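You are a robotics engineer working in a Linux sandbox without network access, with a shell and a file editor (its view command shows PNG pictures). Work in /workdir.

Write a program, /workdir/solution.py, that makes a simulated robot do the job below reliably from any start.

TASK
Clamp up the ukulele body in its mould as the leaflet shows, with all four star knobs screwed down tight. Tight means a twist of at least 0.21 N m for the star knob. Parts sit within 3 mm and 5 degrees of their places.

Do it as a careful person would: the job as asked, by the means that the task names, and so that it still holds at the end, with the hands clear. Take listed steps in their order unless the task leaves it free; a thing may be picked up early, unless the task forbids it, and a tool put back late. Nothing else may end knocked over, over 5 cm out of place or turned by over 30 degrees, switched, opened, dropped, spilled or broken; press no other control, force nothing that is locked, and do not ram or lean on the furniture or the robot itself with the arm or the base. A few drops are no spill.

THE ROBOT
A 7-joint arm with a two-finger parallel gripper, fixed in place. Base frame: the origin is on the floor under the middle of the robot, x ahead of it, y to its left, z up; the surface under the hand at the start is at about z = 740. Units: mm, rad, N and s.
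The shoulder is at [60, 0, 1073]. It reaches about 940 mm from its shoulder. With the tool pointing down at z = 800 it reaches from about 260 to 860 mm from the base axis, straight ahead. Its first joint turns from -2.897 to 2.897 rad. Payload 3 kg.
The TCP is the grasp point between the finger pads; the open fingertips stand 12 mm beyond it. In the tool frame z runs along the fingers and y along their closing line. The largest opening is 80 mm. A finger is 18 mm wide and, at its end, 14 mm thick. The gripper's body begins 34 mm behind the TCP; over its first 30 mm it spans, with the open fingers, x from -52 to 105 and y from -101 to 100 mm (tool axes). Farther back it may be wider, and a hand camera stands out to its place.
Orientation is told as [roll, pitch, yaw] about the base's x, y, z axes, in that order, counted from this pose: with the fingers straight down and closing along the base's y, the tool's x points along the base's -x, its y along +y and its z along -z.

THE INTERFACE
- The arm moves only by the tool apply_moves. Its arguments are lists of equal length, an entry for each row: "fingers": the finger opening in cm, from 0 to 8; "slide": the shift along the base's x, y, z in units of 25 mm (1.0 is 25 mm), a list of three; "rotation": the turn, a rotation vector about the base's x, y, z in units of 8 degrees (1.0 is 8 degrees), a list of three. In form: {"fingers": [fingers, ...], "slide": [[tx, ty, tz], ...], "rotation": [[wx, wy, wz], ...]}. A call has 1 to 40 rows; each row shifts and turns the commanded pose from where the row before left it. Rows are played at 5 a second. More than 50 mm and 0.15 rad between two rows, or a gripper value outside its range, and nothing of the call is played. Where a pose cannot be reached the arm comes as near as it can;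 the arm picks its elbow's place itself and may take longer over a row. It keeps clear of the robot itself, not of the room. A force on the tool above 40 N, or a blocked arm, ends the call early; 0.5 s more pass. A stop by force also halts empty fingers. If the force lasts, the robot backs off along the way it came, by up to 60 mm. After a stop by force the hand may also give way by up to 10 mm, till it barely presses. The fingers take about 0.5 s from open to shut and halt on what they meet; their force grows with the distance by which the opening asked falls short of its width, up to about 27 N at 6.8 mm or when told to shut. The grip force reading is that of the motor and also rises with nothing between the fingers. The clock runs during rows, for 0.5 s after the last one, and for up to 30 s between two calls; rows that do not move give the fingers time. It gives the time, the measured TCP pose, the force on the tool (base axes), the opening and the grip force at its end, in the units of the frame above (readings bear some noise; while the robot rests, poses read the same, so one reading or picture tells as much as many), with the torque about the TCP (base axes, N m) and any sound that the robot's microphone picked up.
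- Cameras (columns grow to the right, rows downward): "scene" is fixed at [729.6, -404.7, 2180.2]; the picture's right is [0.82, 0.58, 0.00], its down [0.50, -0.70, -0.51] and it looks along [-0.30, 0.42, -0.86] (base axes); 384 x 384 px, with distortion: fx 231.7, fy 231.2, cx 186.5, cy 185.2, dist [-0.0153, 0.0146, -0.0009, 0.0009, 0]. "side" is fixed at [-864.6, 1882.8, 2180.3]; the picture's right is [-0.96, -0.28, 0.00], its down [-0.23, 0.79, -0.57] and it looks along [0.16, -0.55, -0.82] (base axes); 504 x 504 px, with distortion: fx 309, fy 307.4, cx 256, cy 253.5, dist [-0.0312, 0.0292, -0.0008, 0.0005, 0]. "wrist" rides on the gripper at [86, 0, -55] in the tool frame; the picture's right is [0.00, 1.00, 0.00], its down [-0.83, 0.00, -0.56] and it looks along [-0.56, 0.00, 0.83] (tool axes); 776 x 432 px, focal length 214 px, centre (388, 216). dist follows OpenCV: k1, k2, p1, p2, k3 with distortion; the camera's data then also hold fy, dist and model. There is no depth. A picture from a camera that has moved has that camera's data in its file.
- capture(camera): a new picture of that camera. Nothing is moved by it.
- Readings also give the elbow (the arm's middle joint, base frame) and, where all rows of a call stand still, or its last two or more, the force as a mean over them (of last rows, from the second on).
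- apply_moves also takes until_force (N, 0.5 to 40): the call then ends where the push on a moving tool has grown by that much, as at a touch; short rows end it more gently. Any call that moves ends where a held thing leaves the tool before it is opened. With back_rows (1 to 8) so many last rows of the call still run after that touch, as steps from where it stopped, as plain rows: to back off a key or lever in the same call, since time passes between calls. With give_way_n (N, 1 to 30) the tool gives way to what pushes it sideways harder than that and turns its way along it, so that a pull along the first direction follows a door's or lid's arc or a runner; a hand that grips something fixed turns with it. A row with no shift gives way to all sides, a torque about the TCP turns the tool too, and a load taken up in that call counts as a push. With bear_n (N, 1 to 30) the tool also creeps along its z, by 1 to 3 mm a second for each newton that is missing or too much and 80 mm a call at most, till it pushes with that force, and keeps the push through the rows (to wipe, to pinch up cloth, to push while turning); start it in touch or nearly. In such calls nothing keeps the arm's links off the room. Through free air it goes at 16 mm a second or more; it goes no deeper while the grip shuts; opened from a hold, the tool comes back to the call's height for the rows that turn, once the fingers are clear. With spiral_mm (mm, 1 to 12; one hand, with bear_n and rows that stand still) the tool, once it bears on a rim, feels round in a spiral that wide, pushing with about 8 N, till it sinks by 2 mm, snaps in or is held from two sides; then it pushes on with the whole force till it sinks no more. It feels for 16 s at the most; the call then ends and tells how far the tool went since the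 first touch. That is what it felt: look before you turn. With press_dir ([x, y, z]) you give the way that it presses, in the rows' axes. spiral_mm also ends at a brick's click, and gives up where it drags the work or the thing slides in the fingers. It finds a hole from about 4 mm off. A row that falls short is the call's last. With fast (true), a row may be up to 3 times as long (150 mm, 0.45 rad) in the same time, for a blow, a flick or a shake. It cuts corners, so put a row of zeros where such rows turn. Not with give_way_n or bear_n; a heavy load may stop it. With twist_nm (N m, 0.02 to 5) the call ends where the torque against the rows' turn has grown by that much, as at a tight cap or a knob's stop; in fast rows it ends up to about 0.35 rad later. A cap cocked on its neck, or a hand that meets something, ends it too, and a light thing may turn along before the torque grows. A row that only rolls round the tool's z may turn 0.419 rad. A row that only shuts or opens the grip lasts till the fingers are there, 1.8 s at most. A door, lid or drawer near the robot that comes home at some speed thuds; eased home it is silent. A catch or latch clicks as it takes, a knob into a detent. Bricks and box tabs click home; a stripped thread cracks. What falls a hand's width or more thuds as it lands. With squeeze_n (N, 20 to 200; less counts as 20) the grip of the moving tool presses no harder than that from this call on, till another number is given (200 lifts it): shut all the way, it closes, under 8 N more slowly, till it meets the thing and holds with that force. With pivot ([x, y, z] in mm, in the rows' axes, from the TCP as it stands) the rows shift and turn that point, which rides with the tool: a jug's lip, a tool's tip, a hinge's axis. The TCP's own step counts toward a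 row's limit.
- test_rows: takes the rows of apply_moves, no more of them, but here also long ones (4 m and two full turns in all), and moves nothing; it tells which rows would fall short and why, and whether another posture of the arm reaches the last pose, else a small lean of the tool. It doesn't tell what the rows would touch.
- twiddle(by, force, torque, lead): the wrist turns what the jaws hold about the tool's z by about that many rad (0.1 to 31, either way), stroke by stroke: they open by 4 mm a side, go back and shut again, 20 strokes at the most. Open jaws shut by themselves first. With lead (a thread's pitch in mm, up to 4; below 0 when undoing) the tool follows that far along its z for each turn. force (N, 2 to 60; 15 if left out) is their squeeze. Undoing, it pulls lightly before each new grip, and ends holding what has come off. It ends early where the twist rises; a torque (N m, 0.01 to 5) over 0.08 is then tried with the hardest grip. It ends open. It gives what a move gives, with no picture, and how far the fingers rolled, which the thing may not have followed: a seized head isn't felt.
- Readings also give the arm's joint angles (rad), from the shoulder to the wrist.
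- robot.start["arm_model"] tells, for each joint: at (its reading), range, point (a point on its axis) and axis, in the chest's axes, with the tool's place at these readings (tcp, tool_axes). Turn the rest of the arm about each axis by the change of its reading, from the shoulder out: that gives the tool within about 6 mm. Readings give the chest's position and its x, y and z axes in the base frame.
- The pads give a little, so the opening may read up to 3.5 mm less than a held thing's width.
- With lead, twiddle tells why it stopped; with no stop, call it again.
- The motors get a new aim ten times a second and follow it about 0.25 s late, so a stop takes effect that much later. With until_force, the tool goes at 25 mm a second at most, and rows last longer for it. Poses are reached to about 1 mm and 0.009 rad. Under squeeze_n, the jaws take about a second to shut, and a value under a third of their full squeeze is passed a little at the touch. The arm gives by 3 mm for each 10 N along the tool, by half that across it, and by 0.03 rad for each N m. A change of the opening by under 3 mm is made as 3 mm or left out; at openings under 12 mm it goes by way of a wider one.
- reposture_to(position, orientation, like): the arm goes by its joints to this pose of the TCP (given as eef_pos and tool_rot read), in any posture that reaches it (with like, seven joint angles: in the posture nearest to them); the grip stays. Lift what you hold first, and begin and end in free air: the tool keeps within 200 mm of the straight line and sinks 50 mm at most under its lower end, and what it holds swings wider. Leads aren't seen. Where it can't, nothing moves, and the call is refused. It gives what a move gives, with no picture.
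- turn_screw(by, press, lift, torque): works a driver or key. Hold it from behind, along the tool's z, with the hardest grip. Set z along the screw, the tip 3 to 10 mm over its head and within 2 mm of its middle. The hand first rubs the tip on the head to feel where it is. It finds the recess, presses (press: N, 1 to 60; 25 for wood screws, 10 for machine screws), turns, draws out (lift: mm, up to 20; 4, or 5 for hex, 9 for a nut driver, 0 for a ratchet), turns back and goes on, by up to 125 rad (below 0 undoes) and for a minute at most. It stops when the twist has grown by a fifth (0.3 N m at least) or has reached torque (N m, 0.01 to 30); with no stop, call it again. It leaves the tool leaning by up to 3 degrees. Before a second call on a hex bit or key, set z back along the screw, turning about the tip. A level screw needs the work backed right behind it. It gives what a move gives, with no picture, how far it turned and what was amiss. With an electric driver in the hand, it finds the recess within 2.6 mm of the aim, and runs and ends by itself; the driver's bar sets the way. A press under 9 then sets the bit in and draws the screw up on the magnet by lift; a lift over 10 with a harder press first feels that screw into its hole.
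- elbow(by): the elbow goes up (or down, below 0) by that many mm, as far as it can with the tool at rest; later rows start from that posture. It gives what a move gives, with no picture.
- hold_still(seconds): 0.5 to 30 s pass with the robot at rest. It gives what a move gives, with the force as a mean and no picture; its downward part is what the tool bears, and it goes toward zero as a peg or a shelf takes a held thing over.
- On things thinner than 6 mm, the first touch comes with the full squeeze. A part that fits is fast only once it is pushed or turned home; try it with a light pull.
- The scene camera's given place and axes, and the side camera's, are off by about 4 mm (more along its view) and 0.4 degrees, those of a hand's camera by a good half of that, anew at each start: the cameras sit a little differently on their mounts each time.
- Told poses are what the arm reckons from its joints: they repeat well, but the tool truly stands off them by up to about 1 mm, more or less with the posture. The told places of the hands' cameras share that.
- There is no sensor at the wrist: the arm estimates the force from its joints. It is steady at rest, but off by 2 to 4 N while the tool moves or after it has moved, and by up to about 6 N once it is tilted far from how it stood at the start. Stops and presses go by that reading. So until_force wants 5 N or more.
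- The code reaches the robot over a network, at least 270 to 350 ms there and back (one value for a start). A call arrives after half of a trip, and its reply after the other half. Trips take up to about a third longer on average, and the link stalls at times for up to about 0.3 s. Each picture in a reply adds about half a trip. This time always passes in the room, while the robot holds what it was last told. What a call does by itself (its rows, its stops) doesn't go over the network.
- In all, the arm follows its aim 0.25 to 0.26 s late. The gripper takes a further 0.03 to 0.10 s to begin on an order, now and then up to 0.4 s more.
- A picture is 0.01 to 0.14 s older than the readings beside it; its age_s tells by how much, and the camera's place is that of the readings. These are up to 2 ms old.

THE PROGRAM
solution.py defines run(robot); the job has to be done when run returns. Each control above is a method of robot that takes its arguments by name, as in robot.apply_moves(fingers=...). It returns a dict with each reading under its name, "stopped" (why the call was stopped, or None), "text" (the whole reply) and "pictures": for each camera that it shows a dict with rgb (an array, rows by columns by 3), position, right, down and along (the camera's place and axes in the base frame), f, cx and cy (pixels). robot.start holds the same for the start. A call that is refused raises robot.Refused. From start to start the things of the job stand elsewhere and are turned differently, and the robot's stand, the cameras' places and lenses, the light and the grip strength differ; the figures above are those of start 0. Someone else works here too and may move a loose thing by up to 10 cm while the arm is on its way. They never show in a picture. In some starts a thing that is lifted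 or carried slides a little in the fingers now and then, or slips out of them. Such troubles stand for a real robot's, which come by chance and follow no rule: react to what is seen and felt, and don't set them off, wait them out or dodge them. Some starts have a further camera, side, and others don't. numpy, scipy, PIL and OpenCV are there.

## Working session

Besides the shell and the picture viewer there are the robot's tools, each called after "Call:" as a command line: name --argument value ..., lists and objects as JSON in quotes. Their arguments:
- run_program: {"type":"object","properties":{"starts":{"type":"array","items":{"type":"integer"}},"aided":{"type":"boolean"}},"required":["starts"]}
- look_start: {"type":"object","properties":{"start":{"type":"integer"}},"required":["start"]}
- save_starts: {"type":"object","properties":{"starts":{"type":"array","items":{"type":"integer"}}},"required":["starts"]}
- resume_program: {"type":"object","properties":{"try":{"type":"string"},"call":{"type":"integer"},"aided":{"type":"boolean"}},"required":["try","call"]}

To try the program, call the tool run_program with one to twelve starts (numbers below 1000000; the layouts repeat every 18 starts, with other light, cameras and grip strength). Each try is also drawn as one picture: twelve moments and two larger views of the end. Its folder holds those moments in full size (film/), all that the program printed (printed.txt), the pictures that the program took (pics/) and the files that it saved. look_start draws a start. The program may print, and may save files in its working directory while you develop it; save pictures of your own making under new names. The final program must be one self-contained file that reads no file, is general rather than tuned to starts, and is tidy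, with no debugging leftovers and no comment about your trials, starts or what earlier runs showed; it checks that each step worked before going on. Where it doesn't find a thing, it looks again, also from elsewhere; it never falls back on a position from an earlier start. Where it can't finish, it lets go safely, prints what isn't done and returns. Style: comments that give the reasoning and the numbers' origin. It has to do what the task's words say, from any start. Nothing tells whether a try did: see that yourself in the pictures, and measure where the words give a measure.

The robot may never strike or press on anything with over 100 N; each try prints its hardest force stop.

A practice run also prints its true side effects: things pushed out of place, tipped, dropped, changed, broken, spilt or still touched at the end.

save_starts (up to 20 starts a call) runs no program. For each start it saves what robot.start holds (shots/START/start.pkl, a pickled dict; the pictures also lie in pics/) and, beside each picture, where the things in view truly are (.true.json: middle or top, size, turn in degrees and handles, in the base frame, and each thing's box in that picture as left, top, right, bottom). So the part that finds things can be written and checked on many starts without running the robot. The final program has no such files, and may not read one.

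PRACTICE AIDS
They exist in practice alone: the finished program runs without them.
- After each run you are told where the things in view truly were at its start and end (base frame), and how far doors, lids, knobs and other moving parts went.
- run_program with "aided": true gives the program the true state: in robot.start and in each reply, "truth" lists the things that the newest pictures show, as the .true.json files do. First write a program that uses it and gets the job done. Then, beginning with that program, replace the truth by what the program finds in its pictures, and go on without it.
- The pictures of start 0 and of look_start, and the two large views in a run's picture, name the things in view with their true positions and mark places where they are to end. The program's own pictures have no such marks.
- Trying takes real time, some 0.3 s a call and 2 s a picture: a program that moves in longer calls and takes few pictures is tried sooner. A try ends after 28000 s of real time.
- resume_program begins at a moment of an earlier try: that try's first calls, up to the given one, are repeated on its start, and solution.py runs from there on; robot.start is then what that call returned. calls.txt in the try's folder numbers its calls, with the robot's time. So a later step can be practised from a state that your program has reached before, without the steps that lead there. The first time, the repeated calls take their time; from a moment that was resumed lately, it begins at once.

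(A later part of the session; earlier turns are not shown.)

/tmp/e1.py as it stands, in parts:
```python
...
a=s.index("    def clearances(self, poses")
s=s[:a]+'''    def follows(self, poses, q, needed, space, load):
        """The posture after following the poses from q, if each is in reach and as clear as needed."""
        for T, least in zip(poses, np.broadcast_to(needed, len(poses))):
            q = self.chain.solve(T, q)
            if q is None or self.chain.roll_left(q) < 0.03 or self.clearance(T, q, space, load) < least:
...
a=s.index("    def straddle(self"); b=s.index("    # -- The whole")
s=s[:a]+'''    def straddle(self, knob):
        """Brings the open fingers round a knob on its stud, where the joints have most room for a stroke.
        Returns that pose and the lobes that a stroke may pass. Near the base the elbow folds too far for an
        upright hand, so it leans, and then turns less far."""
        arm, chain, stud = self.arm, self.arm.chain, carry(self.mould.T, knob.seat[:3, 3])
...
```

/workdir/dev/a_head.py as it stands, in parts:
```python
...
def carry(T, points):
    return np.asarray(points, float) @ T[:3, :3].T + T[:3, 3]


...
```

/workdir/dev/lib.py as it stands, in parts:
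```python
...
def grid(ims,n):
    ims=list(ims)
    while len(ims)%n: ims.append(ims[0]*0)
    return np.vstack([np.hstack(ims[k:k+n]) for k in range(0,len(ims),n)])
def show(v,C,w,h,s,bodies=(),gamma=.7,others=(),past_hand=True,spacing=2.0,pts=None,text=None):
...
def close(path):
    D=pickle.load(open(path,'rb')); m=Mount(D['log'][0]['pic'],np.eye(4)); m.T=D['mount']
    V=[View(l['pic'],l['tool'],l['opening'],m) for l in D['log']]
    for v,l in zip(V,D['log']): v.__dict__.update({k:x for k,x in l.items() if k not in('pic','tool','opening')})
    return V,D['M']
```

```bash
cd /workdir; cat dev/e_arm.py
```

```text
# ----------------------------------------------------------------------------
# The arm: what it reaches, what it would touch, and how it is moved
# ----------------------------------------------------------------------------
class Trouble(Exception):
    """A step didn't go as meant."""


class Dropped(Trouble):
    """The part has left the fingers."""


class Stuck(Trouble):
    """Trying again won't help."""


class Chain:
    """The arm's joints, from robot.start["arm_model"]."""

    def __init__(self, start):
        model = start["arm_model"]
        chest = pose(start["chest position"], np.array(start["chest axes"]).T)
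        self.rest, self.range = np.array(model["at"]), np.array(model["range"])
        self.point = carry(chest, model["point"])
        self.axis = unit(model["axis"]) @ chest[:3, :3].T
        self.tool = chest @ pose(model["tcp"], squared(np.array(model["tool_axes"]).T))
        self.twist = np.zeros((7, 4, 4))
        self.twist[:, :3] = [np.c_[np.cross(np.eye(3), a), np.cross(p, a)] for p, a in zip(self.point, self.axis)]
        self.shoulder, elbow, wrist = self.point[[0, 3, 5]]
        self.span = np.linalg.norm(elbow - self.shoulder) + np.linalg.norm(wrist - elbow)
        self.wrist = carry(inv(self.tool), wrist)

    def slack(self, tools):
        """How far the arm is from full stretch at these poses. The wrist stands off the tool's axis,
        on whichever side the shoulder is."""
        x, y, z = np.einsum("...ij,...i->j...", tools[..., :3, :3], self.shoulder - tools[..., :3, 3])
        return self.span - np.hypot(z - self.wrist[2], np.hypot(x, y) - np.hypot(*self.wrist[:2]))

    def forward(self, q):
        """The tool's pose, and each joint's point and axis."""
        turn = (q - self.rest)[:, None, None]
        links = np.eye(4) + np.sin(turn) * self.twist + (1 - np.cos(turn)) * (self.twist @ self.twist)
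        for k in range(1, 7):
            links[k] = links[k - 1] @ links[k]
        points, axes = (links[:, :3, :3] @ np.dstack([self.point, self.axis])).transpose(2, 0, 1)
        return links[6] @ self.tool, points + links[:, :3, 3], axes

    def solve(self, T, q, lift=0.0):
        """Joint angles near q that reach T, or None. `lift` draws the elbow up on the way. A joint at
        its stop is left out, which near the base swings the elbow aside, as the robot does too.
        The last joint's stops are left to the caller."""
        low, high = np.vstack([self.range[:6] + [0.02, -0.02], [-np.inf, np.inf]]).T
        damping, elbow = 50 * np.eye(6), np.eye(7)[2]
        for _ in range(50):
            tool, points, axes = self.forward(q)
            error = gap(tool, T) * [1, 1, 1, 200, 200, 200]      # a rad counts as 200 mm
            if error @ error < 0.25:
                return q
            J, free = np.vstack([np.cross(axes, tool[:3, 3] - points).T, 200 * axes.T]), np.ones(7)
            for _ in range(2):
                inverse = (J * free).T @ np.linalg.inv((J * free) @ J.T + damping)
                step = inverse @ error - lift * free.min() * q[2] * (elbow - inverse[2] @ J)
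                free = free * ~((q <= low) & (step < 0) | (q >= high) & (step > 0))
                if free.all():
                    break
            q = np.clip(q + step / max(1, np.abs(step).max() / 0.4), low, high)

    def roll_left(self, q):
        """How far the last joint is from its nearer stop."""
        return min(q[6] - self.range[6, 0], self.range[6, 1] - q[6])

    def fold_left(self, q):
        """How far the elbow is from being folded up to its stop."""
        return self.range[3, 1] - q[3]

    def posture(self, T):
        """The elbow-up posture for T, or None. Where the elbow has to swing aside it may go either way, so
        both must do, and not by over 1.25 rad. The last joint keeps some play for an elbow that strays."""
        if self.slack(T) < 0:
            return None
        bearing = np.arctan2(T[1, 3], T[0, 3] - self.shoulder[0])
        for swing in (0.3, -0.3):
            q = np.array([bearing - swing, 0.4, swing, 1.8, 0, 0.94, 0])
            q[6] = rotvec(self.forward(q)[0][:3, :3].T @ T[:3, :3])[2]
            q = self.solve(T, q, lift=0.5)
            if q is None:
                return None
            q[6] = self.range[6].mean() + wrap(q[6] - self.range[6].mean())
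            if self.roll_left(q) < 0.25 or self.fold_left(q) < 0.03 and abs(q[2]) > 1.25:
                return None
            if self.fold_left(q) > 0.1:
                break
        return q

    def direct(self, start, end):
        """Whether the robot would go straight in the joints' angles between two postures. It seeks a way
        of its own where the tool would stray by 200 mm or sink by 50."""
        points = np.array([self.forward(q)[0][:3, 3] for q in np.linspace(start, end, 30)])
        strays = cdist(points, np.linspace(points[0], points[-1], 30)).min(1).max()
        return strays < 150 and points[:, 2].min() > points[[0, -1], 2].min() - 35

    def balls(self, q):
        """Wrist and forearm as balls (x, y, z, radius); the forearm bulges along the wrist's axis."""
        _, points, axes = self.forward(q)
        back = unit(points[3] - points[5])
        sizes = ((0, 0, 60), (0, 65, 55), (0, -65, 55), (80, 50, 55), (80, -50, 55), (170, 0, 75), (270, 0, 70))
        return np.array([np.r_[points[5] + along * back + aside * axes[5], radius] for along, aside, radius in sizes])


def hand_boxes(opening):
    """The hand as rounded boxes (x0, x1, y0, y1, z0, z1, radius) in the tool's frame."""
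    half = opening / 2
    finger = [(9, 14, -6, 12), (10, 22, -17, -6), (10.5, 28, -34, -17)]      # half width, thickness, z0, z1
    return np.array([(-x, x, half, half + y, z0, z1, 0) for x, y, z0, z1 in finger]
                    + [(-x, x, -half - y, -half, z0, z1, 0) for x, y, z0, z1 in finger]
                    + [(-19, 19, -96, 96, -58, -39, 5), (-26, 26, -97, 97, -100, -62, 7),      # body
                       (-52, 0, -20, 20, -85, -45, 0), (21, 89, 0, 0, -63, -63, 17),           # its lug, the camera
                       (-30, 30, -40, 40, -130, -130, 35), (0, 0, 0, 0, -215, -150, 52)])      # flange, last joint


def nearest(points, boxes):
    """How near the points come to the rounded boxes."""
    out = np.maximum(np.maximum(boxes[:, 0:6:2] - points[:, None], points[:, None] - boxes[:, 1:6:2]), 0)
    return np.min(np.sqrt(np.einsum("ijk,ijk->ij", out, out)) - boxes[:, 6], initial=np.inf)


class Space:
    """What stands around, for telling how near the robot comes to it."""
    ROOMY = 20.0      # larger clearances aren't told apart

    def __init__(self, mould, things):
        self.to_mould = inv(mould)
        self.cloud = np.vstack([np.zeros((0, 3))] + [carry(t.T, t.skin) for t in things])
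        self.columns = np.vstack([self.cloud.T, np.ones(len(self.cloud))]).astype(np.float32, order="C")

    def level(self, points):
        """The height of the workboard or the bench under each point."""
        x, y, _ = carry(self.to_mould, points).T
        return np.where((x > BOARD_X[0]) & (x < BOARD_X[1]) & (np.abs(y) < BOARD_Y), BOARD, BENCH)

    def on_mould(self, points):
        return np.all(np.abs(carry(self.to_mould, points)[..., :2]) < MOULD[0].high[:2], -1)

    def ground(self, points):
        """The bench beyond the work isn't surveyed, so it is taken to be piled with things: low ones
        at the two ends, tall ones along the wall."""
        x, y, _ = carry(self.to_mould, points).T
        return self.level(points) + np.max([70 * (y < -550), 20 * (y > 610), 80 * (x > 440), 220 * (x > 540)], 0)

    def sunk(self, thing, T):
        """How deep a thing at T would stick in the bench, or the other things in its first prism."""
        points, depth = carry(T, thing.skin), thing.shape[0].depths(carry(inv(T), self.cloud))
        # A point just over the workboard's edge may belong to a thing that leans on it.
        under = np.min([self.level(points + step) for step in 2.5 * np.vstack([np.eye(3)[:2], -np.eye(3)[:2]])], 0)
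        return max(np.max(under - points[:, 2]), 2 * depth.max(initial=0))

    def over_ground(self, poses, boxes):
        """How far the boxes stay above the ground, for each of these poses."""
        corners = np.where(CORNERS[:, None], boxes[:, 0:6:2], boxes[:, 1:6:2]).reshape(-1, 3)
        points = (corners @ poses[:, :3, :3].transpose(0, 2, 1) + poses[:, None, :3, 3]).reshape(-1, 3)
        return np.min((points[:, 2] - self.ground(points)).reshape(len(poses), -1) - np.tile(boxes[:, 6], 8), 1)

    def boxes_clear(self, T, boxes):
        clear = self.over_ground(T[None], boxes)[0]
        if clear < 0:
            return clear
        local = inv(T)[:3].astype(np.float32) @ self.columns
        reach = boxes[:, 6:] + self.ROOMY
        low, high = np.float32([(boxes[:, 0:6:2] - reach).min(0), (boxes[:, 1:6:2] + reach).max(0)])[..., None]
        return min(clear, self.ROOMY, nearest(local[:, np.all((local > low) & (local < high), 0)].T, boxes))

    def balls_clear(self, balls):
        under = balls[:, 2] - balls[:, 3]
        high = self.cloud[self.columns[2] > under.min() - self.ROOMY]
        away = cdist(high, balls[:, :3]) - balls[:, 3]
        return min(np.min(under - self.ground(balls[:, :3])), np.min(away, initial=self.ROOMY))

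    def hand_clear(self, tool, opening):
        return self.boxes_clear(tool, hand_boxes(opening))

    def thing_clear(self, thing, T):
        return self.boxes_clear(T, np.r_[np.c_[thing.low, thing.high].ravel(), 0][None])


def between(A, B, pace=35.0, spin=0.0):
    """Poses from A (left out) to B, a row apart. The turn about the vertical is made apart from
    the rest, so that a `spin` of a whole turn can send it the other way round."""
    turn = B[:3, :3] @ A[:3, :3].T
    yaw = np.arctan2(turn[1, 0] - turn[0, 1], turn[0, 0] + turn[1, 1])
    lean, way = rotvec(rot(-Z * yaw) @ turn), B[:3, 3] - A[:3, 3]
    yaw -= spin * np.sign(yaw)
    rows = int(max(np.linalg.norm(way), 250 * (abs(yaw) + np.linalg.norm(lean))) / pace) + 1
    return [pose(A[:3, 3] + t * way, rot(Z * yaw * t) @ rot(lean * t) @ A[:3, :3])
            for t in np.arange(1, rows + 1) / rows]


class Arm:
    def __init__(self, robot):
        self.robot, self.chain = robot, Chain(robot.start)
        self.note(robot.start)
        self.aim, self.fingers = self.tool, 80.0      # what the robot was last told
        picture = robot.start["pictures"]["wrist"]
        self.mount = Mount(picture, self.tool)
        self.first_view = View(picture, self.tool, self.opening, self.mount)

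    def note(self, reply):
        self.tool = pose(reply["eef_pos"], Rotation.from_euler("xyz", reply["tool_rot"]).as_matrix() @ DOWN)
        self.joints, self.force = np.array(reply["joint angles"]), np.array(reply["force"])
        self.opening, self.reply = reply["opening"], reply

    def rest(self):
        """Waits for the arm to settle: the wrist still turns a little after a move's reply."""
        self.note(self.robot.hold_still(seconds=0.5))

    def look(self):
        self.rest()
        return View(self.robot.capture(camera="wrist")["pictures"]["wrist"], self.tool, self.opening, self.mount)

    def play(self, poses, **options):
        """Goes through the poses, a row each. Returns why the robot stopped short, if it did."""
        for first in range(0, len(poses), 40):
            rows = poses[first:first + 40]
            steps = np.array([gap(A, B) for A, B in zip([self.aim] + rows, rows)])
            slide, rotation = (steps[:, :3] / 25).tolist(), (steps[:, 3:] / deg(8)).tolist()
            fingers = [self.fingers / 10] * len(rows)
            self.note(self.robot.apply_moves(fingers=fingers, slide=slide, rotation=rotation, **options))
            self.aim = rows[-1]
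            if self.reply["stopped"]:
                return self.halted()

    def halted(self):
        """Why the last call was stopped, if it was. The robot's aim is then where it stands."""
        stopped = self.reply["stopped"]
        if stopped:
            self.aim = self.tool
            if "left the tool" in stopped:
                raise Dropped("a part slipped from the fingers")
        return stopped

    def glide(self, poses):
        """Moves through free air."""
        self.landed(self.play(poses + poses[-1:] * 2))

    def landed(self, stopped):
        off, turned = apart(self.aim, self.tool)
        # A landing has a lasting error of up to 1.5 mm and a chance one of 0.3 mm. Later steps
        # are counted from where the arm truly got, less some of the chance.
        self.aim = nudged(self.aim, gap(self.aim, self.tool) * (1 if off > 0.8 or turned > 0.006 else 0.6))
        if stopped or off > 6 or turned > 0.05:
            raise Trouble(stopped or "the arm didn't get where it was sent")

    def line(self, goal, pace=20.0):
        self.glide(between(self.aim, goal, pace))

    def creep(self, goal, pace=3.0):
        """Moves till it touches something: 8 N is twice the error of the force reading."""
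        return self.play(between(self.aim, goal, pace), until_force=8)

    def set_fingers(self, opening):
        self.fingers = opening
        self.play([self.aim])

    def follows(self, poses, q, needed, space, load):
        """The posture after following the poses from q, if each is in reach and as clear as needed."""
        for T, least in zip(poses, np.broadcast_to(needed, len(poses))):
            q = self.chain.solve(T, q)
            if q is None or self.chain.roll_left(q) < 0.03 or self.clearance(T, q, space, load) < least:
                return None
        return q

    def clearance(self, T, q, space, load):
        return min(space.hand_clear(T, max(self.opening, self.fingers)), space.balls_clear(self.chain.balls(q)),
                   space.thing_clear(load, T @ load.held) if load else space.ROOMY)

    def routes(self, goal, end, space, load):
        """Ways to the goal, lowest first, that go straight up, across and straight down: the rows up, the
        posture after them, the two ends of the way across, the rows down and the clearance that these need."""
        start = self.aim
        at_start, at_goal = self.clearance(start, self.joints, space, load), self.clearance(goal, end, space, load)
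        for least, rise in itertools.product((6, 0.5), (0, 25, 55, 90, 140, 210)):
            A, B = (raised(T, max(start[2, 3], goal[2, 3]) + rise - T[2, 3]) for T in (start, goal))
            up = between(start, A)
            q = self.follows(up, self.joints, min(least, at_start - 1), space, load)
            if q is not None:
                yield up, q, B, between(B, goal), min(least, at_goal - 1)

    def by_rows(self, goal, end, space, load, inwards):
        """Rows to the goal, with the way across clear by 12 mm and bowed towards the robot by `inwards`,
        and the posture that they end in."""
        for (up, q, B, down, needed), spin in itertools.product(self.routes(goal, end, space, load), (0, 2 * np.pi)):
            across = between(up[-1], B, spin=spin)
            bow = inwards * np.sin(np.pi * np.arange(1, len(across) + 1) / len(across))
            across = [shifted(T, -by * unit(T[:3, 3] * [1, 1, 0])) for T, by in zip(across, bow)]
            across = [T for a, b in zip(up[-1:] + across, across) for T in between(a, b, 40)]
            last = self.follows(across + down, q, [12] * (len(across) - 1) + [needed] * (len(down) + 1), space, load)
            if last is not None:
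                return up + across + down, last
        return None, None

    def hop(self, end, T):
        """Goes straight in the joints' angles to a posture with the tool at T, and tells whether it got there.
        A way that the robot wouldn't keep to, or refuses, is made in halves."""
        if self.chain.direct(self.joints, end):
            angles = Rotation.from_matrix(T[:3, :3] @ DOWN).as_euler("xyz")
            with contextlib.suppress(self.robot.Refused):
                self.note(self.robot.reposture_to(position=T[:3, 3].tolist(), orientation=angles.tolist(),
                                                  like=end.tolist()))
                say('  hopped', self.joints - end, gap(T, self.tool) * DEG)  #DBG
                self.aim = T
                self.landed(self.halted())
                return True
        say('  HALVED', self.joints, end, self.chain.direct(self.joints, end))  #DBG
        middle = (self.joints + end) / 2
        return np.abs(end - middle).max() > 0.2 and self.hop(middle, self.chain.forward(middle)[0]) and self.hop(end, T)

    def by_joints(self, goal, end, space, load, wide):
        """Goes to the goal, across by the joints, if that way is clear, and direct or allowed to swing `wide`.
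        Tells whether it did."""
        for up, q, B, down, needed in self.routes(goal, end, space, load):
            over = self.follows(between(goal, B), end, needed, space, load)
            if over is None or not (wide or self.chain.direct(q, over)):
                continue
            postures = np.linspace(q, over, int(np.abs(over - q).max() / 0.06) + 2)
            if all(self.clearance(self.chain.forward(posture)[0], posture, space, load) > 15 for posture in postures):
                say('  hop', q, over, 'WIDE' * wide)  #DBG
                self.glide(up)
                if not self.hop(over, B):
                    return False
                self.glide(down)
                return True
        return False

    def travel(self, goal, space, load=None):
        """Goes to the goal by a clear way, and tells whether there was one. In rows the robot picks its own
        elbow and wrist, which wind up from move to move. Where they would end far from the posture that
        the plans expect, or can't follow, it goes by its joints."""
        end = self.chain.posture(goal)
        if end is None:
            return False
        rows, last = self.by_rows(goal, end, space, load, 0)
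        if (rows is None or np.abs(last - end).max() > 0.7) and self.by_joints(goal, end, space, load, False):
            return True
        # A bow leads round the leaflet, or round the robot's own base.
        for inwards in (0, 130, -80):
            rows, _ = self.by_rows(goal, end, space, load, inwards)
            if rows:
                self.glide(rows)
                return True
        return self.by_joints(goal, end, space, load, True)
```

```bash
cd /workdir; cat dev/t28.py; cat dev/f_find.py; grep -n "132" runs/045_start132/printed.txt | head -3; tail -5 runs/045_start132/log.txt | cut -c1-200; ls runs/045_start132/film
```

```text
# world of a run at a picture
exec(open('/workdir/dev/t27.py').read().split("if __name__")[0])
def world(run,i=-1):
    V,M=close(f'/workdir/runs/{run}/close.pkl'); w=job(V[i],M); w.arm=type('A',(),{})(); w.V=V
    w.arm.chain=Chain(pickle.load(open(f'/workdir/shots/{int(run.split("start")[1])%18}/start.pkl','rb'))); return w
# ----------------------------------------------------------------------------
# Finding things whose place isn't known
# ----------------------------------------------------------------------------
def find_leaflet(views, mould, others):
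    """Tries places behind the workboard for the one where the card's front is paler (bluer) just
    within its border than just outside it. Returns the fitted pose, or None."""
    up = unit([139, 0, 262])
    flank = np.linspace(10, 280, 12)[:, None] * up
    border = np.vstack([np.linspace(-200, 200, 16)[:, None] * Y, flank + 210 * Y, flank - 210 * Y]) + 2.5 * Z
    inwards = np.repeat([up, -Y, Y], [16, 12, 12], 0)
    spots = np.array([(x, y, BENCH) for x in range(190, 440, 6) for y in range(-220, 260, 8)])
    masks = [view.clear_of(view.hand() + others) for view in views]
    best, found = 0.45, None      # more than the thin lines of the drawings on the card can score
    for yaw in deg(np.arange(-30, 31, 2)):
        total, count = 0, 0
        for view, mask in zip(views, masks):
            inner, outer = (view.project(carry(mould, spots[:, None] + (border + by * inwards) @ rot(Z * yaw).T))
                            for by in (5, -7))
            seen = lookup(mask, inner) * lookup(mask, outer)
            step = lookup(view.image[..., 2], inner) - lookup(view.image[..., 2], outer)
            total, count = total + np.sum(np.tanh(step / 60) * seen, 1), count + seen.sum(1)
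        score = total / (count + 15)
        if score.max() > best:
            best, found = score.max(), mould @ flat(*spots[score.argmax()], yaw) @ LEAFLET_FRAME
    if found is not None:
        return fit(views, LEAFLET, found, [10, 10, 0.3, 0, 0, 0.05], others, spacing=8)[0]


def find_mould(view):
    """The mould's likeliest pose in one picture, and how well the picture bears it out."""
    spots = np.mgrid[-100:900:12, -800:800:12, 0:1].reshape(3, -1).T.astype(float)
    stances = [flat(0, 0, 0, yaw) for yaw in deg(np.arange(0, 360, 6))]
    guesses = sweep([Grain(view)], MOULD[:1], stances, spots, 12, 12)
    # The two ends look alike from afar, so each guess is tried the other way round too.
    return max((fit([view], MOULD, T @ twin, [20, 20, 5, 0, 0, 0.1], reaches=(10, 8, 5, 3, 2), spacing=5)
                for T in guesses for twin in turns(2)), key=lambda found: found[1], default=(None, 0))


def slants(part, tolerance):
    """The directions that may point up in a leaning part, so many that no corner's height changes by
    much more than the tolerance from one to the next. Nothing here props a part up by over 110 mm."""
    z, angle = np.linspace(-1, 1, 1500), 2.4 * np.arange(1500)      # a spiral, evenly over the sphere
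    ups = np.c_[np.sqrt(1 - z * z) * np.cos(angle), np.sqrt(1 - z * z) * np.sin(angle), z]
    # A thin part is taken as thicker, so that its roll is tried in steps too.
    corners = np.where(CORNERS, -1, 1) * np.maximum(part.high - part.middle, 1.8 * tolerance)
    ups, kept = np.vstack([part.ups, ups[np.ptp(ups @ part.skin.T, axis=1) < 110]]), []
    while len(ups):
        kept.append(ups[0])
        twins = part.twins[:, :3, :3] @ ups[0]
        ups = ups[np.abs((ups[:, None] - twins) @ corners.T).max(2).min(1) > tolerance]
    return kept


class Finder:
    """Looks for parts in a set of views, among the things that are known."""

    def __init__(self, views, known, space):
        self.views, self.space = views, space
        self.others = [(thing.screen, thing.T) for thing in known]
        floor, standing = ([(t.shape, t.T) for t in known if t.done == done] for done in (True, False))
        self.grains = [Grain(view, standing, floor) for view in views]

    def spots(self, centres, radius, cell):
        """Places to lie on, a cell apart within a radius of the centres: on the bench, and at each level of the
        work in the mould. Those that most views don't see are left out."""
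        xy = np.array(centres)[:, :2]
        (x0, y0), (x1, y1) = xy.min(0) - radius, xy.max(0) + radius + 1
        spots = np.mgrid[x0:x1:cell, y0:y1:cell, 0:1].reshape(3, -1).T
        spots = spots[cdist(spots[:, :2], xy).min(1) <= radius]
        on_mould = self.space.on_mould(spots)
        on_bench = (spots + self.space.level(spots)[:, None] * Z)[~on_mould]
        spots = np.vstack([on_bench] + [spots[on_mould] + z * Z for z in LEDGES])
        seen = sum(~hidden_by(self.others, spots + 15 * Z, view.eye) for view in self.views)
        return spots[2 * seen >= len(self.views)]

    def places(self, part, centres, radius, most):
        """The likeliest places of a part that lies flat, by a coarse sweep."""
        cell, places = np.clip(part.radius / 8, 4, 6.5), []
        stances = part.stances(part.ups, 1.7 * cell / part.radius)
        for T in sweep(self.grains, part.shape[:2], stances, self.spots(centres, radius, cell), cell, 8 * most):
            if all(np.linalg.norm(part.centre(T) - place) > 20 for place in places):
                places.append(part.centre(T))
        return places[:most]

    def oddities(self, centres, radius, most):
        """The places where most looks like an unknown thing, whatever its shape and slant."""
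        points, places = self.spots(centres, radius, 5) + 12 * Z, []
        if len(points):
            corners, shown = np.sum([grain.corners(points, 10) for grain in self.grains], 0)
            score = corners / (shown + 1)
            while len(places) < most and score.max() > 0.12:      # bare bench stays under that
                places.append(points[score.argmax()])
                score[np.linalg.norm(points - places[-1], axis=1) < 30] = 0
        return places

    def lying(self, part, place):
        """(rating, pose) of a part that lies flat near a place."""
        cell = np.clip(part.radius / 20, 2.5, 5)
        stances, spots = part.stances(part.ups, 1.7 * cell / part.radius), self.spots([place], 8 * cell, cell)
        return [self.rate(part, T) for T in sweep(self.grains, part.shape[:2], stances, spots, cell, 4)]

    def leaning(self, part, place):
        """The same for a part that leans any way, perhaps on top of something."""
        cell = np.clip(part.radius / 12, 3.5, 9)
        stances = part.stances(slants(part, 2 * cell), 2 * cell / part.radius)
        spots = self.spots([place], max(10 * cell, 1.1 * part.radius), cell)
        spots = np.vstack([spots + k * cell * Z for k in ((0, 1) if part.radius < 45 else (0, 2, 4))])
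        spots = spots[np.unique(np.round(spots / cell), axis=0, return_index=True)[1]]
        return [self.rate(part, T) for T in sweep(self.grains, part.shape[:2], stances, spots, cell, 12)]

    def rate(self, part, T):
        """Fits a guess. What is sunk into the bench or stuck in another thing is an illusion."""
        T, share = fit(self.views, part.shape, T, [4, 4, 4, 0.15, 0.15, 0.15], self.others,
                       (5, 3, 2, 1.5) if part.radius < 45 else (12, 8, 8, 5, 3, 2, 1.5), max(1.5, part.radius / 25))
        return share - 0.05 * max(0, self.space.sunk(part, T) - 2), T


[193 c1130 3111s]   knob [  1.05   0.67   0.74  -0.01   0.31 -72.16] 0.85
[193 c1134 3117s]     stroke stopped in row 3: the torque g [-0.45 -0.15  0.28] [-0.8  1.1 -0.8] 26.1 [ 0.58  2.6  -1.96]
[194 c1139 3121s]   knob [  0.79   0.6    0.43   0.03   0.23 -49.95] 0.76
[194 c1143 3128s]     stroke stopped in row 3: the torque g [-0.55  0.05  0.19] [1.1 2.6 2.9] 25.8 [ 0.39  1.84 -1.91]
[195 c1148 3133s]   knob [   1.6    -0.21    0.59    0.47    0.2  -123.73] 0.79
00_0s.png
01_55s.png
02_87s.png
03_228s.png
04_425s.png
05_581s.png
06_889s.png
07_1158s.png
08_1425s.png
09_1762s.png
10_2060s.png
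11_2456s.png
```

View /workdir/runs/045_start132/film.png

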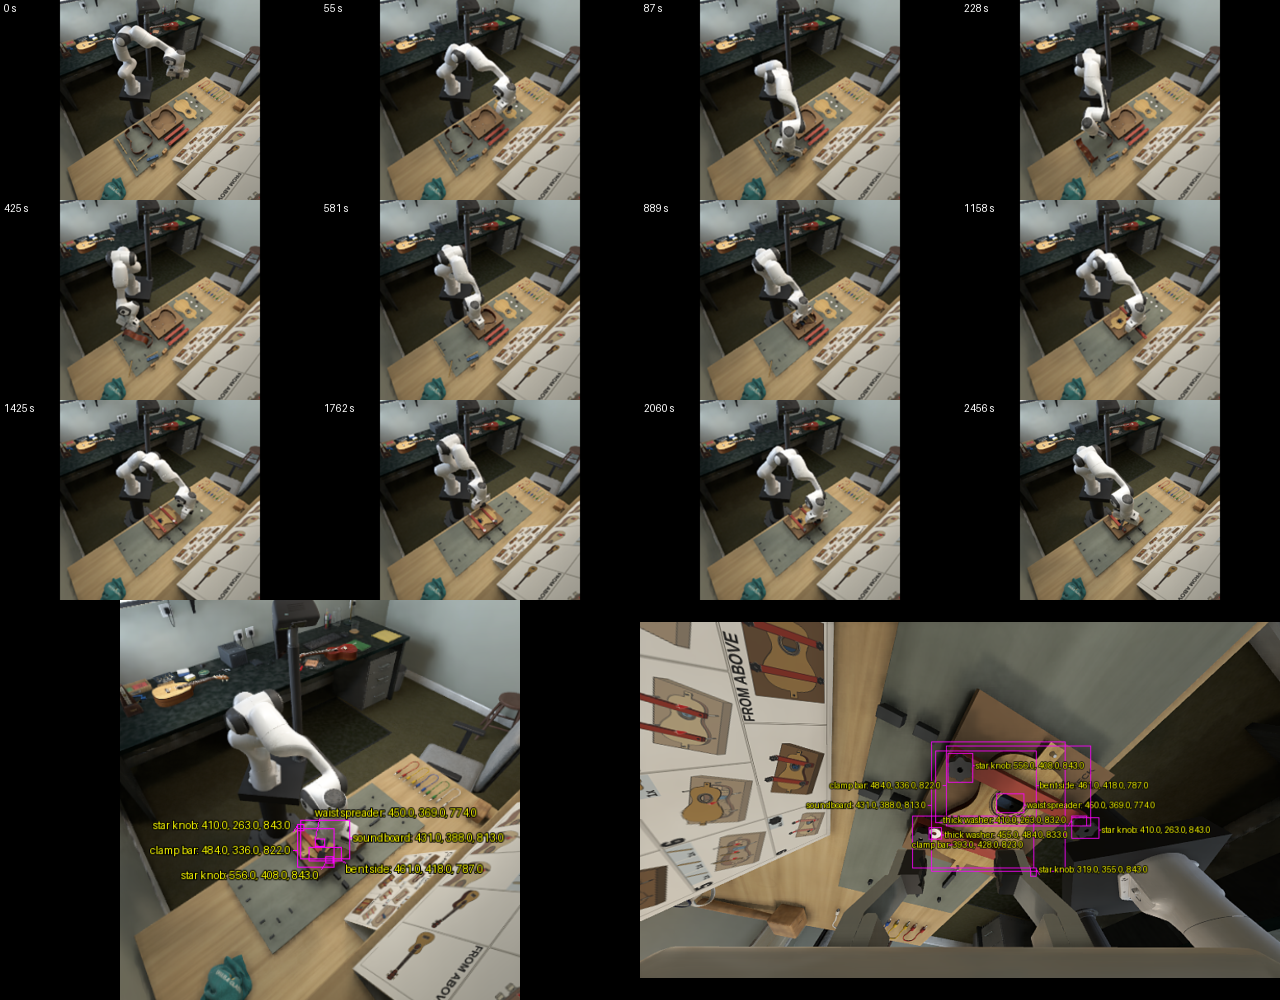

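```bash
cd /workdir; cat > dev/v4.py <<'EOF'
# usage: v4.py run x,y,z(mould frame) scale idx.. -> v/a.png
exec(open('/workdir/dev/lib.py').read())
V,M=close(f'/workdir/runs/{sys.argv[1]}/close.pkl'); c=carry(M,np.array(eval(sys.argv[2]),float)); s=float(sys.argv[3])
ims=[show(V[i-1],c,380,300,s,[],text=i,gamma=.8) for i in map(int,sys.argv[4].split(','))]
cv2.imwrite('/workdir/v/a.png',grid(ims,4))
EOF
python3 dev/v4.py 045_start132 103,56,835 3.5 113,116,117,138,150,151,152,153,154,180,188,192; grep -n " knob \[" runs/045_start132/log.txt | tail -26 | cut -c1-110
```

```text
417:[171 c900 2604s]   refit star knob [ 0.27 -0.26 -0.26 -0.01  0.    0.85] 0.81
418:[171 c900 2604s]   refit star knob [ 0.73  0.33 -2.53 -1.13 -0.16  0.51] 0.79
426:[172 c929 2679s]   knob [   0.34   -0.65    3.38    0.12   -0.04 -179.61] 0.82
431:[173 c950 2732s]   knob [   0.45   -0.76    1.62    0.2    -0.28 -179.61] 0.77
433:[174 c959 2752s]   knob [ 0.36 -0.17  1.22  0.26 -0.81 40.34] 0.84
435:[175 c968 2774s]   knob [   0.37   -0.54    1.06    0.02   -0.48 -139.73] 0.83
437:[176 c977 2797s]   knob [   0.82    0.63    1.34    0.27   -0.06 -142.6 ] 0.78
439:[177 c986 2817s]   knob [  0.4   -0.55   1.24  -0.47  -0.53 158.95] 0.76
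441:[178 c995 2838s]   knob [ 0.65 -0.19  0.97 -0.36 -0.79 80.21] 0.8
443:[179 c1004 2859s]   knob [  0.88  -0.13   1.06  -0.3   -0.28 -99.76] 0.75
445:[180 c1013 2880s]   knob [   0.45    0.54    0.36   -0.01    0.02 -102.57] 0.83
447:[181 c1022 2899s]   knob [   0.14   -0.26    0.17    0.69    0.06 -161.26] 0.75
449:[182 c1031 2921s]   knob [  1.02   0.07   0.46  -0.69  -0.54 119.42] 0.82
451:[183 c1040 2941s]   knob [  0.41   0.04   0.34  -0.06   0.08 -73.22] 0.81
453:[184 c1049 2953s]   knob [   0.48    0.29    0.25    0.15    0.05 -109.75] 0.78
455:[185 c1058 2979s]   knob [   0.28   -0.29   -0.03    0.64   -0.3  -120.66] 0.85
457:[186 c1067 3003s]   knob [  0.61   0.4   -0.15  -0.93  -0.39 159.5 ] 0.86
459:[187 c1076 3024s]   knob [   1.26   -0.24    0.31    0.5    -0.1  -122.99] 0.77
461:[188 c1085 3042s]   knob [  1.45   0.41  -0.73  -0.97   0.05 140.13] 0.84
463:[189 c1094 3061s]   knob [  1.49   0.29  -1.3   -1.09   0.28 179.26] 0.83
465:[190 c1103 3078s]   knob [   1.2     0.86   -1.93    0.9    -0.35 -140.64] 0.92
467:[191 c1112 3090s]   knob [   1.64    1.03   -2.15    0.52   -0.32 -111.27] 0.87
469:[192 c1121 3101s]   knob [   1.76    0.5    -1.85    0.72   -0.38 -109.67] 0.88
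471:[193 c1130 3111s]   knob [  1.05   0.67   0.74  -0.01   0.31 -72.16] 0.85
473:[194 c1139 3121s]   knob [  0.79   0.6    0.43   0.03   0.23 -49.95] 0.76
475:[195 c1148 3133s]   knob [   1.6    -0.21    0.59    0.47    0.2  -123.73] 0.79
```

View /workdir/v/a.png

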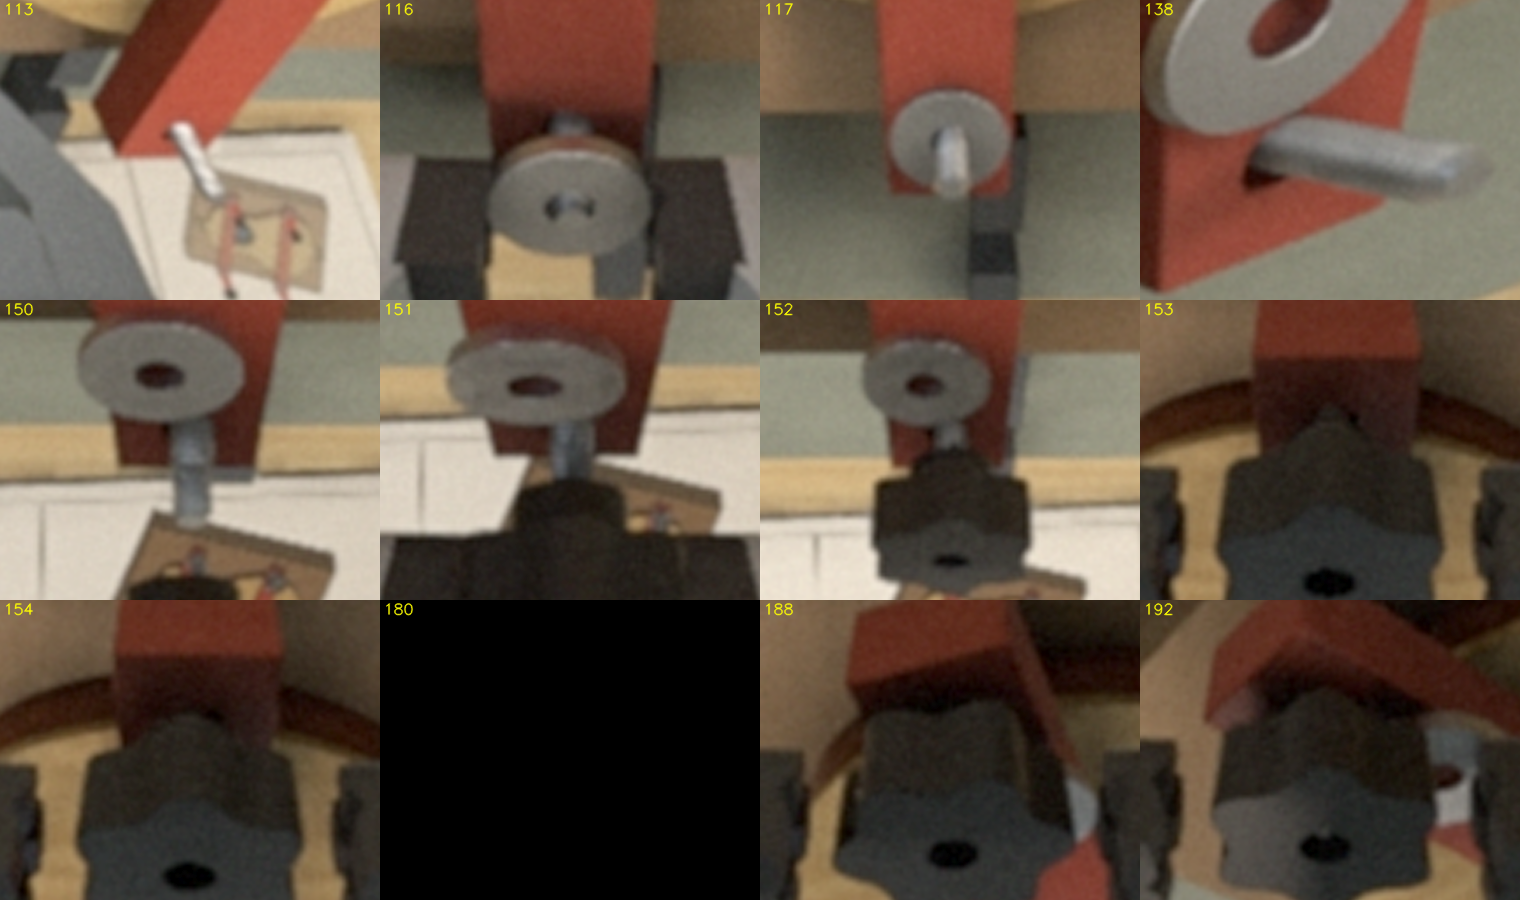

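```bash
cd /workdir; python3 dev/v4.py 045_start132 103,56,835 3 118,119,120,121,122,123,124,125,126,127,128,130,131,132,134,137; awk '$1>=519 && $1<=582' runs/045_start132/calls.txt | cut -c1-120 | head -8
```

```text
519 1208.2 s capture
520 1213.3 s apply_moves
521 1214.7 s hold_still
522 1215.0 s capture
523 1216.9 s apply_moves
524 1218.9 s apply_moves
525 1220.2 s apply_moves
526 1222.4 s apply_moves
```

View /workdir/v/a.png

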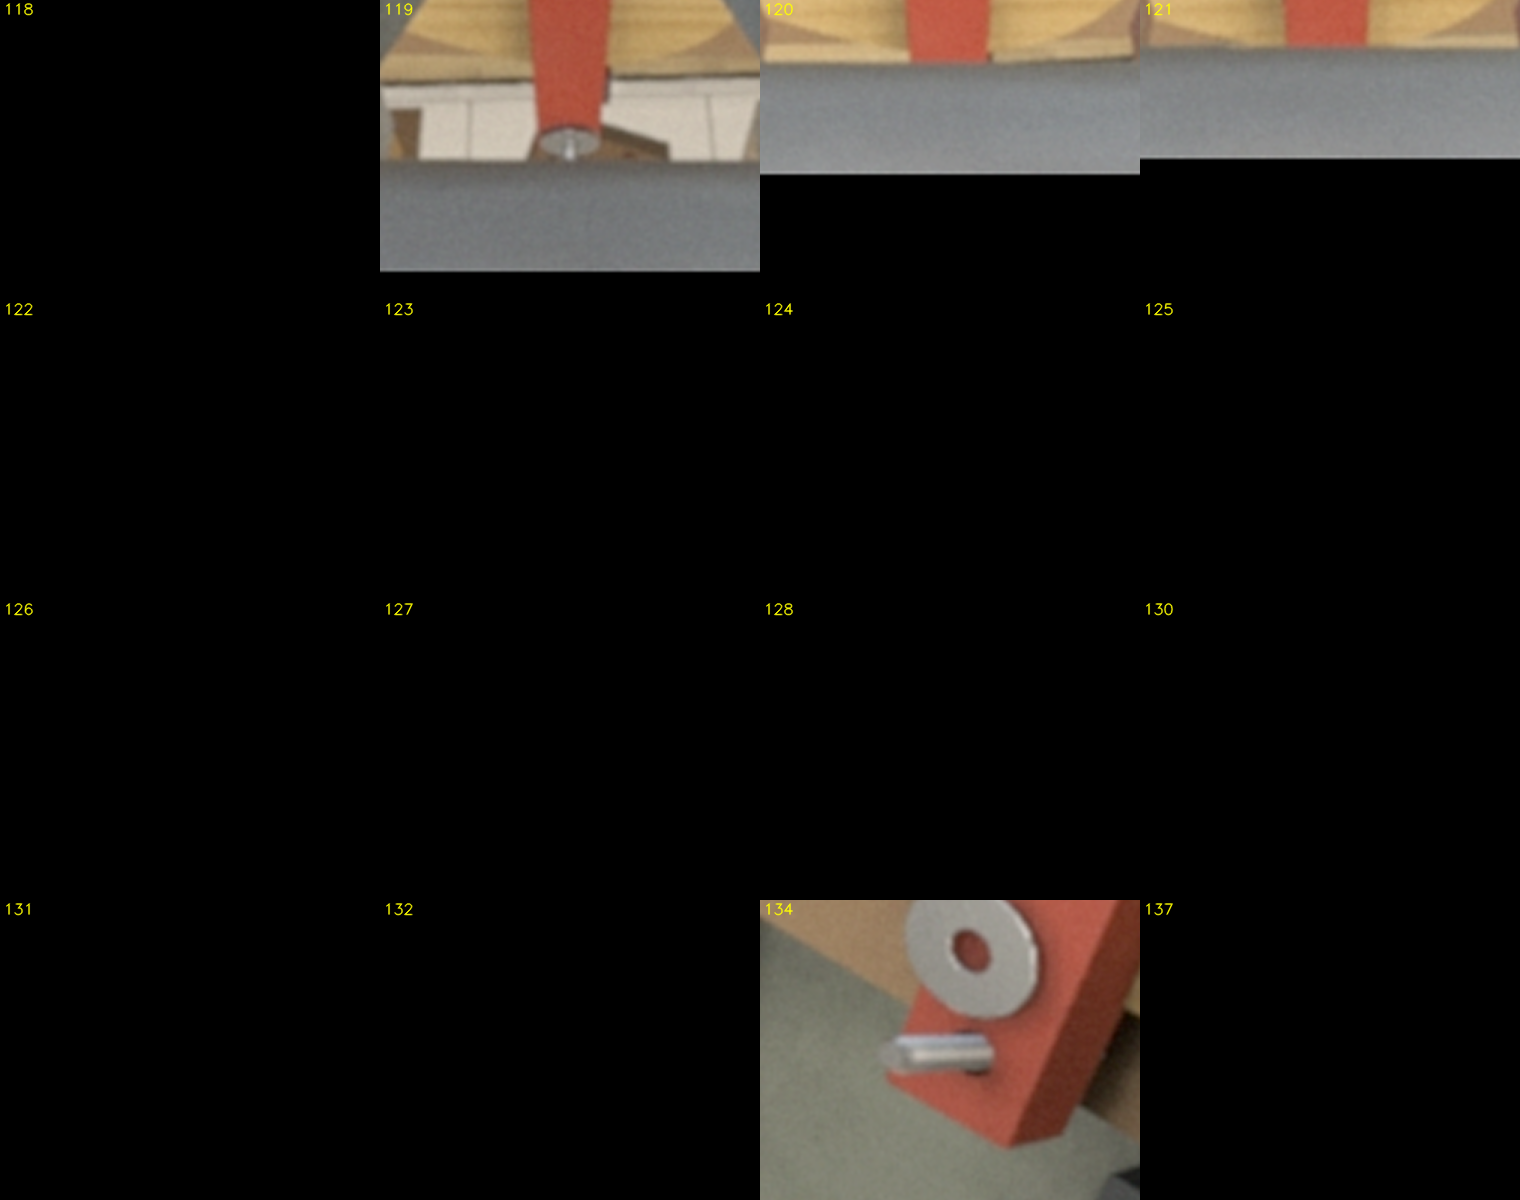

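```bash
cd /workdir; rm -rf /tmp/dev_bak_ctx11; cp -r dev /tmp/dev_bak_ctx11; cat dev/sub.py dev/t27.py dev/x4.py dev/z_run.py dev/mkstate.py; sed -n 1,102p dev/a_head.py
```

```text
def sub(f,a,b):
    f='/workdir/dev/'+f; s=open(f).read(); assert s.count(a)==1,(f,s.count(a),a); open(f,'w').write(s.replace(a,b))
# all in-hand pictures: prior fit vs best alternative
exec(open('/workdir/dev/lib.py').read())
cv2.setNumThreads(1)
def job(v,M):
    w=Job.__new__(Job); w.mould=Thing('m',MOULD,M,done=True); w.board=Thing('b',WORKBOARD,M,screen=[box(*BOARD_X,-BOARD_Y,BOARD_Y,BENCH,BOARD-2)],done=True); w.rests=Thing('r',RESTS,M,screen=[]); w.leaflet=Thing('l',LEAFLET,v.leaflet); w.parts=K; w.load=None; w.balked=[]
    for p,(T,H) in zip(K,v.parts):
        p.T,p.held=T,H; p.done=v.done[K.index(p)]
        if H is not None: w.load=p
    return w
K=kit()
if __name__=='__main__':
  for run in sys.argv[1:]:
    V,M=close(f'/workdir/runs/{run}/close.pkl')
    for i,v in enumerate(V):
        w=job(v,M); part=w.load
        if part is None or part.shape is KNOB: continue
        tool=v.tool; others=w.screens(v,part); T0=tool@part.held
        rated=lambda T: fit([v],part.shape,T,(2,.4,2,.03,.06,.03),others,(6,4,2.5,1.5),1.5,tool[:3,:3])
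        T,s=rated(T0); s0=borne_out([v],part.shape,T0,others,1.5)
        if s>=.85: continue
        stances=[pose(R=tool[:3,:3]@rot(Y*deg(a)))@part.held for a in np.arange(-30,30.1,min(120/part.radius,5))]
        spots=carry(tool,[(x,0,z) for x in range(-8,9,2) for z in range(-6,13,2)])
        G,g=max(map(rated,sweep([Grain(v,[])],part.shape,stances,spots,2,3)),key=lambda f:f[1])
        d=lambda T: np.linalg.norm(Job.strays(part,T,T0),axis=1).max()
        n=lambda T: len(Edges(v,part.shape,T,others,1.5).pixels)
        print(run[:3],run[9:],i+1,part.name[:7],f'prior {s0:.2f} fit {s:.2f} d{d(T):.1f} n{n(T)} | alt {g:.2f} d{d(G):.1f} n{n(G)}','<<<' if g-.03>s else '')


import pickle, time, traceback, base64, zlib
LOG=[]; STATES=[]; OUT=open('log.txt','w'); DEG=np.array([1,1,1,57.3,57.3,57.3]); CALLS=[0]; T0=time.time()
np.set_printoptions(precision=2,suppress=True,linewidth=200)
STATE=None
def say(*a):
    print(f'[{len(LOG)} c{CALLS[0]} {time.time()-T0:.0f}s]',*[round(float(x),2) if isinstance(x,(float,np.floating)) else x for x in a],file=OUT,flush=True)
class Counted:
    def __init__(s,r): s._r=r; s.start=r.start; s.Refused=r.Refused
    def __getattr__(s,n):
        f=getattr(s._r,n)
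        def g(**k):
            CALLS[0]+=1; r=f(**k); t=r.get('text','')
            if r.get('stopped') and not any(x in r['stopped'] for x in ('torque',)): say('   STOP',n,r['stopped'][:150],r.get('eef_pos'),r.get('force'))
            for line in t.split('\n'):
                if line.startswith(('sound','heard','micro')): say('   SOUND',line[:100])
            return r
        return g
def logged(w):
    arm=w.arm
    def look():
        arm.rest(); r=arm.robot.capture(camera='wrist'); v=View(r['pictures']['wrist'],arm.tool,arm.opening,arm.mount)
        LOG.append(dict(pic=r['pictures']['wrist'],tool=arm.tool,opening=arm.opening,truth=r.get('truth'),q=arm.joints,parts=[(p.T,p.held if p is w.load else None) for p in w.parts],done=[p.done for p in w.parts],call=CALLS[0],leaflet=w.leaflet.T)); return v
    arm.look=look
def restored(robot):
    S=pickle.loads(zlib.decompress(base64.b64decode(STATE))); r=Counted(robot); CALLS[0]=S['call']
    r.start=dict(S['start'],**{k:v for k,v in robot.start.items() if k!='pictures'}); r.start['chest position']=S['start']['chest position']; r.start['chest axes']=S['start']['chest axes']
    w=Job(r); w.arm.mount.T=S['mount']; w.mould.T=w.board.T=w.rests.T=S['M']; w.leaflet.T=S['leaflet']; w.arm.fingers=w.arm.opening
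    for p,(T,H),d in zip(w.parts,S['parts'],S['done']):
        p.T,p.done,p.held=T,d,H; p.last_seen=w.mould.T@flat(0,420 if p.shape is KNOB else -280,BOARD)
        if H is not None: w.load=p; w.arm.fingers=0; w.grip=p.grips[0]
    return w
def main(w):
    if STATE is not None: w.survey=w.spot_leaflet=w.take_stock=lambda:None
    w.work(); w.withdraw(100); print('done')
def run(robot):
    cv2.setNumThreads(1)
    w=Job(Counted(robot)) if STATE is None else restored(robot); logged(w)
    try: main(w)
    except Exception: say(traceback.format_exc()); print(traceback.format_exc()[-300:])
    finally:
        pickle.dump(dict(log=LOG,M=w.mould.T,mount=w.arm.mount.T),open('close.pkl','wb'))

def run(robot):
    job = Job(robot)
    try:
        job.work()
        print("The body is clamped up in its mould, and all four star knobs are tight.")
    except Exception as trouble:      # whatever went wrong, the hand still has to let go
        left = [f"fit the {part.name}" for part in job.parts if not part.done] + ["tighten the star knobs"]
        print(f"Not finished: {trouble}. Still to do: {', '.join(left)}.")
    try:
        job.withdraw(100)
    except (Trouble, robot.Refused) as trouble:
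        print(f"The hand may not be clear of the work: {trouble}.")
# usage: mkstate.py run picture# ndone [call] -> dev/xs.py
exec(open('/workdir/dev/lib.py').read())
import base64,zlib
run=sys.argv[1]; D=pickle.load(open(f'/workdir/runs/{run}/close.pkl','rb')); l=D['log'][int(sys.argv[2])-1]; n=int(sys.argv[3])
st=pickle.load(open(f"/workdir/shots/{int(run.split('start')[1].split('_')[0])%18}/start.pkl",'rb'))
st={k:v for k,v in st.items() if k in('arm_model','chest position','chest axes','pictures')}
p=dict(st['pictures']['wrist']); p['rgb']=np.full((8,8,3),100,np.uint8); st['pictures']={'wrist':p}
S=dict(start=st,mount=D['mount'],M=D['M'],leaflet=l['leaflet'],parts=l['parts'],done=[k<n for k in range(19)],call=l.get('call') or int(sys.argv[4]))
open('/workdir/dev/xs.py','w').write(f"\nSTATE={base64.b64encode(zlib.compress(pickle.dumps(S))).decode()!r}\n"); print('call',S['call'])
"""Clamps up a ukulele body in its mould, in the order of the leaflet: two sides, neck and tail block,
waist spreader, three braces, soundboard, two clamp bars, four washers and four star knobs.

Everything is found with the hand's camera, by fitting the kit's shapes to the edges in its pictures.
Each part is looked at before it is taken, in the fingers, and in its seat. One that has been moved or
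has fallen is searched for, and one that lies badly is set down and taken anew till it stands upright.
The knobs are screwed down crosswise till each holds back a twist well above the 0.21 N m asked for.
"""
import contextlib
import functools
import itertools

import cv2
import numpy as np
from scipy.interpolate import CubicSpline
from scipy.spatial import KDTree
from scipy.spatial.distance import cdist
from scipy.spatial.transform import Rotation

# ----------------------------------------------------------------------------
# Poses: 4 x 4 matrices, mm and rad
# ----------------------------------------------------------------------------
X, Y, Z = np.eye(3)
DOWN = np.diag([-1.0, 1.0, -1.0])       # the tool's axes when tool_rot reads zero
CORNERS = np.array(list(itertools.product((False, True), repeat=3)))
deg = np.radians


def unit(v):
    v = np.asarray(v, float)
    return v / np.maximum(np.linalg.norm(v, axis=-1, keepdims=True), 1e-12)


def rot(vector):
    return Rotation.from_rotvec(vector).as_matrix()


def rotvec(R):
    axis, cosine = np.array([R[2, 1] - R[1, 2], R[0, 2] - R[2, 0], R[1, 0] - R[0, 1]]) / 2, (R.trace() - 1) / 2
    sine = np.sqrt(axis @ axis) + 1e-15
    # The short cut saves much time in planning, but loses its digits near half a turn.
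    return axis * np.arctan2(sine, cosine) / sine if cosine > -0.9 else Rotation.from_matrix(R).as_rotvec()


def squared(axes):
    """The rotation nearest to three rounded axes."""
    u, _, vt = np.linalg.svd(axes)
    return u @ vt


def pose(p=(0, 0, 0), R=None):
    T = np.eye(4)
    T[:3, 3] = p
    if R is not None:
        T[:3, :3] = R
    return T


def flat(x, y, z, yaw=0.0):
    return pose((x, y, z), rot(Z * yaw))


def inv(T):
    return pose(-T[:3, :3].T @ T[:3, 3], T[:3, :3].T)


def carry(T, points):
    return np.asarray(points, float) @ T[:3, :3].T + T[:3, 3]


def shifted(T, by):
    return pose(T[:3, 3] + by, T[:3, :3])


def raised(T, by):
    return shifted(T, Z * by)


def nudged(T, step):
    """T after a shift step[:3] and a turn step[3:] about its own origin."""
    return pose(T[:3, 3] + step[:3], rot(step[3:]) @ T[:3, :3])


def gap(A, B):
    """The step that takes pose A to pose B."""
    return np.concatenate([B[:3, 3] - A[:3, 3], rotvec(B[:3, :3] @ A[:3, :3].T)])


def apart(A, B):
    """Distance and angle between two poses."""
    step = gap(A, B)
    return np.linalg.norm(step[:3]), np.linalg.norm(step[3:])


def yaw_of(T):
    return np.arctan2(T[1, 0], T[0, 0])


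def wrap(angle):
    return (angle + np.pi) % (2 * np.pi) - np.pi
```

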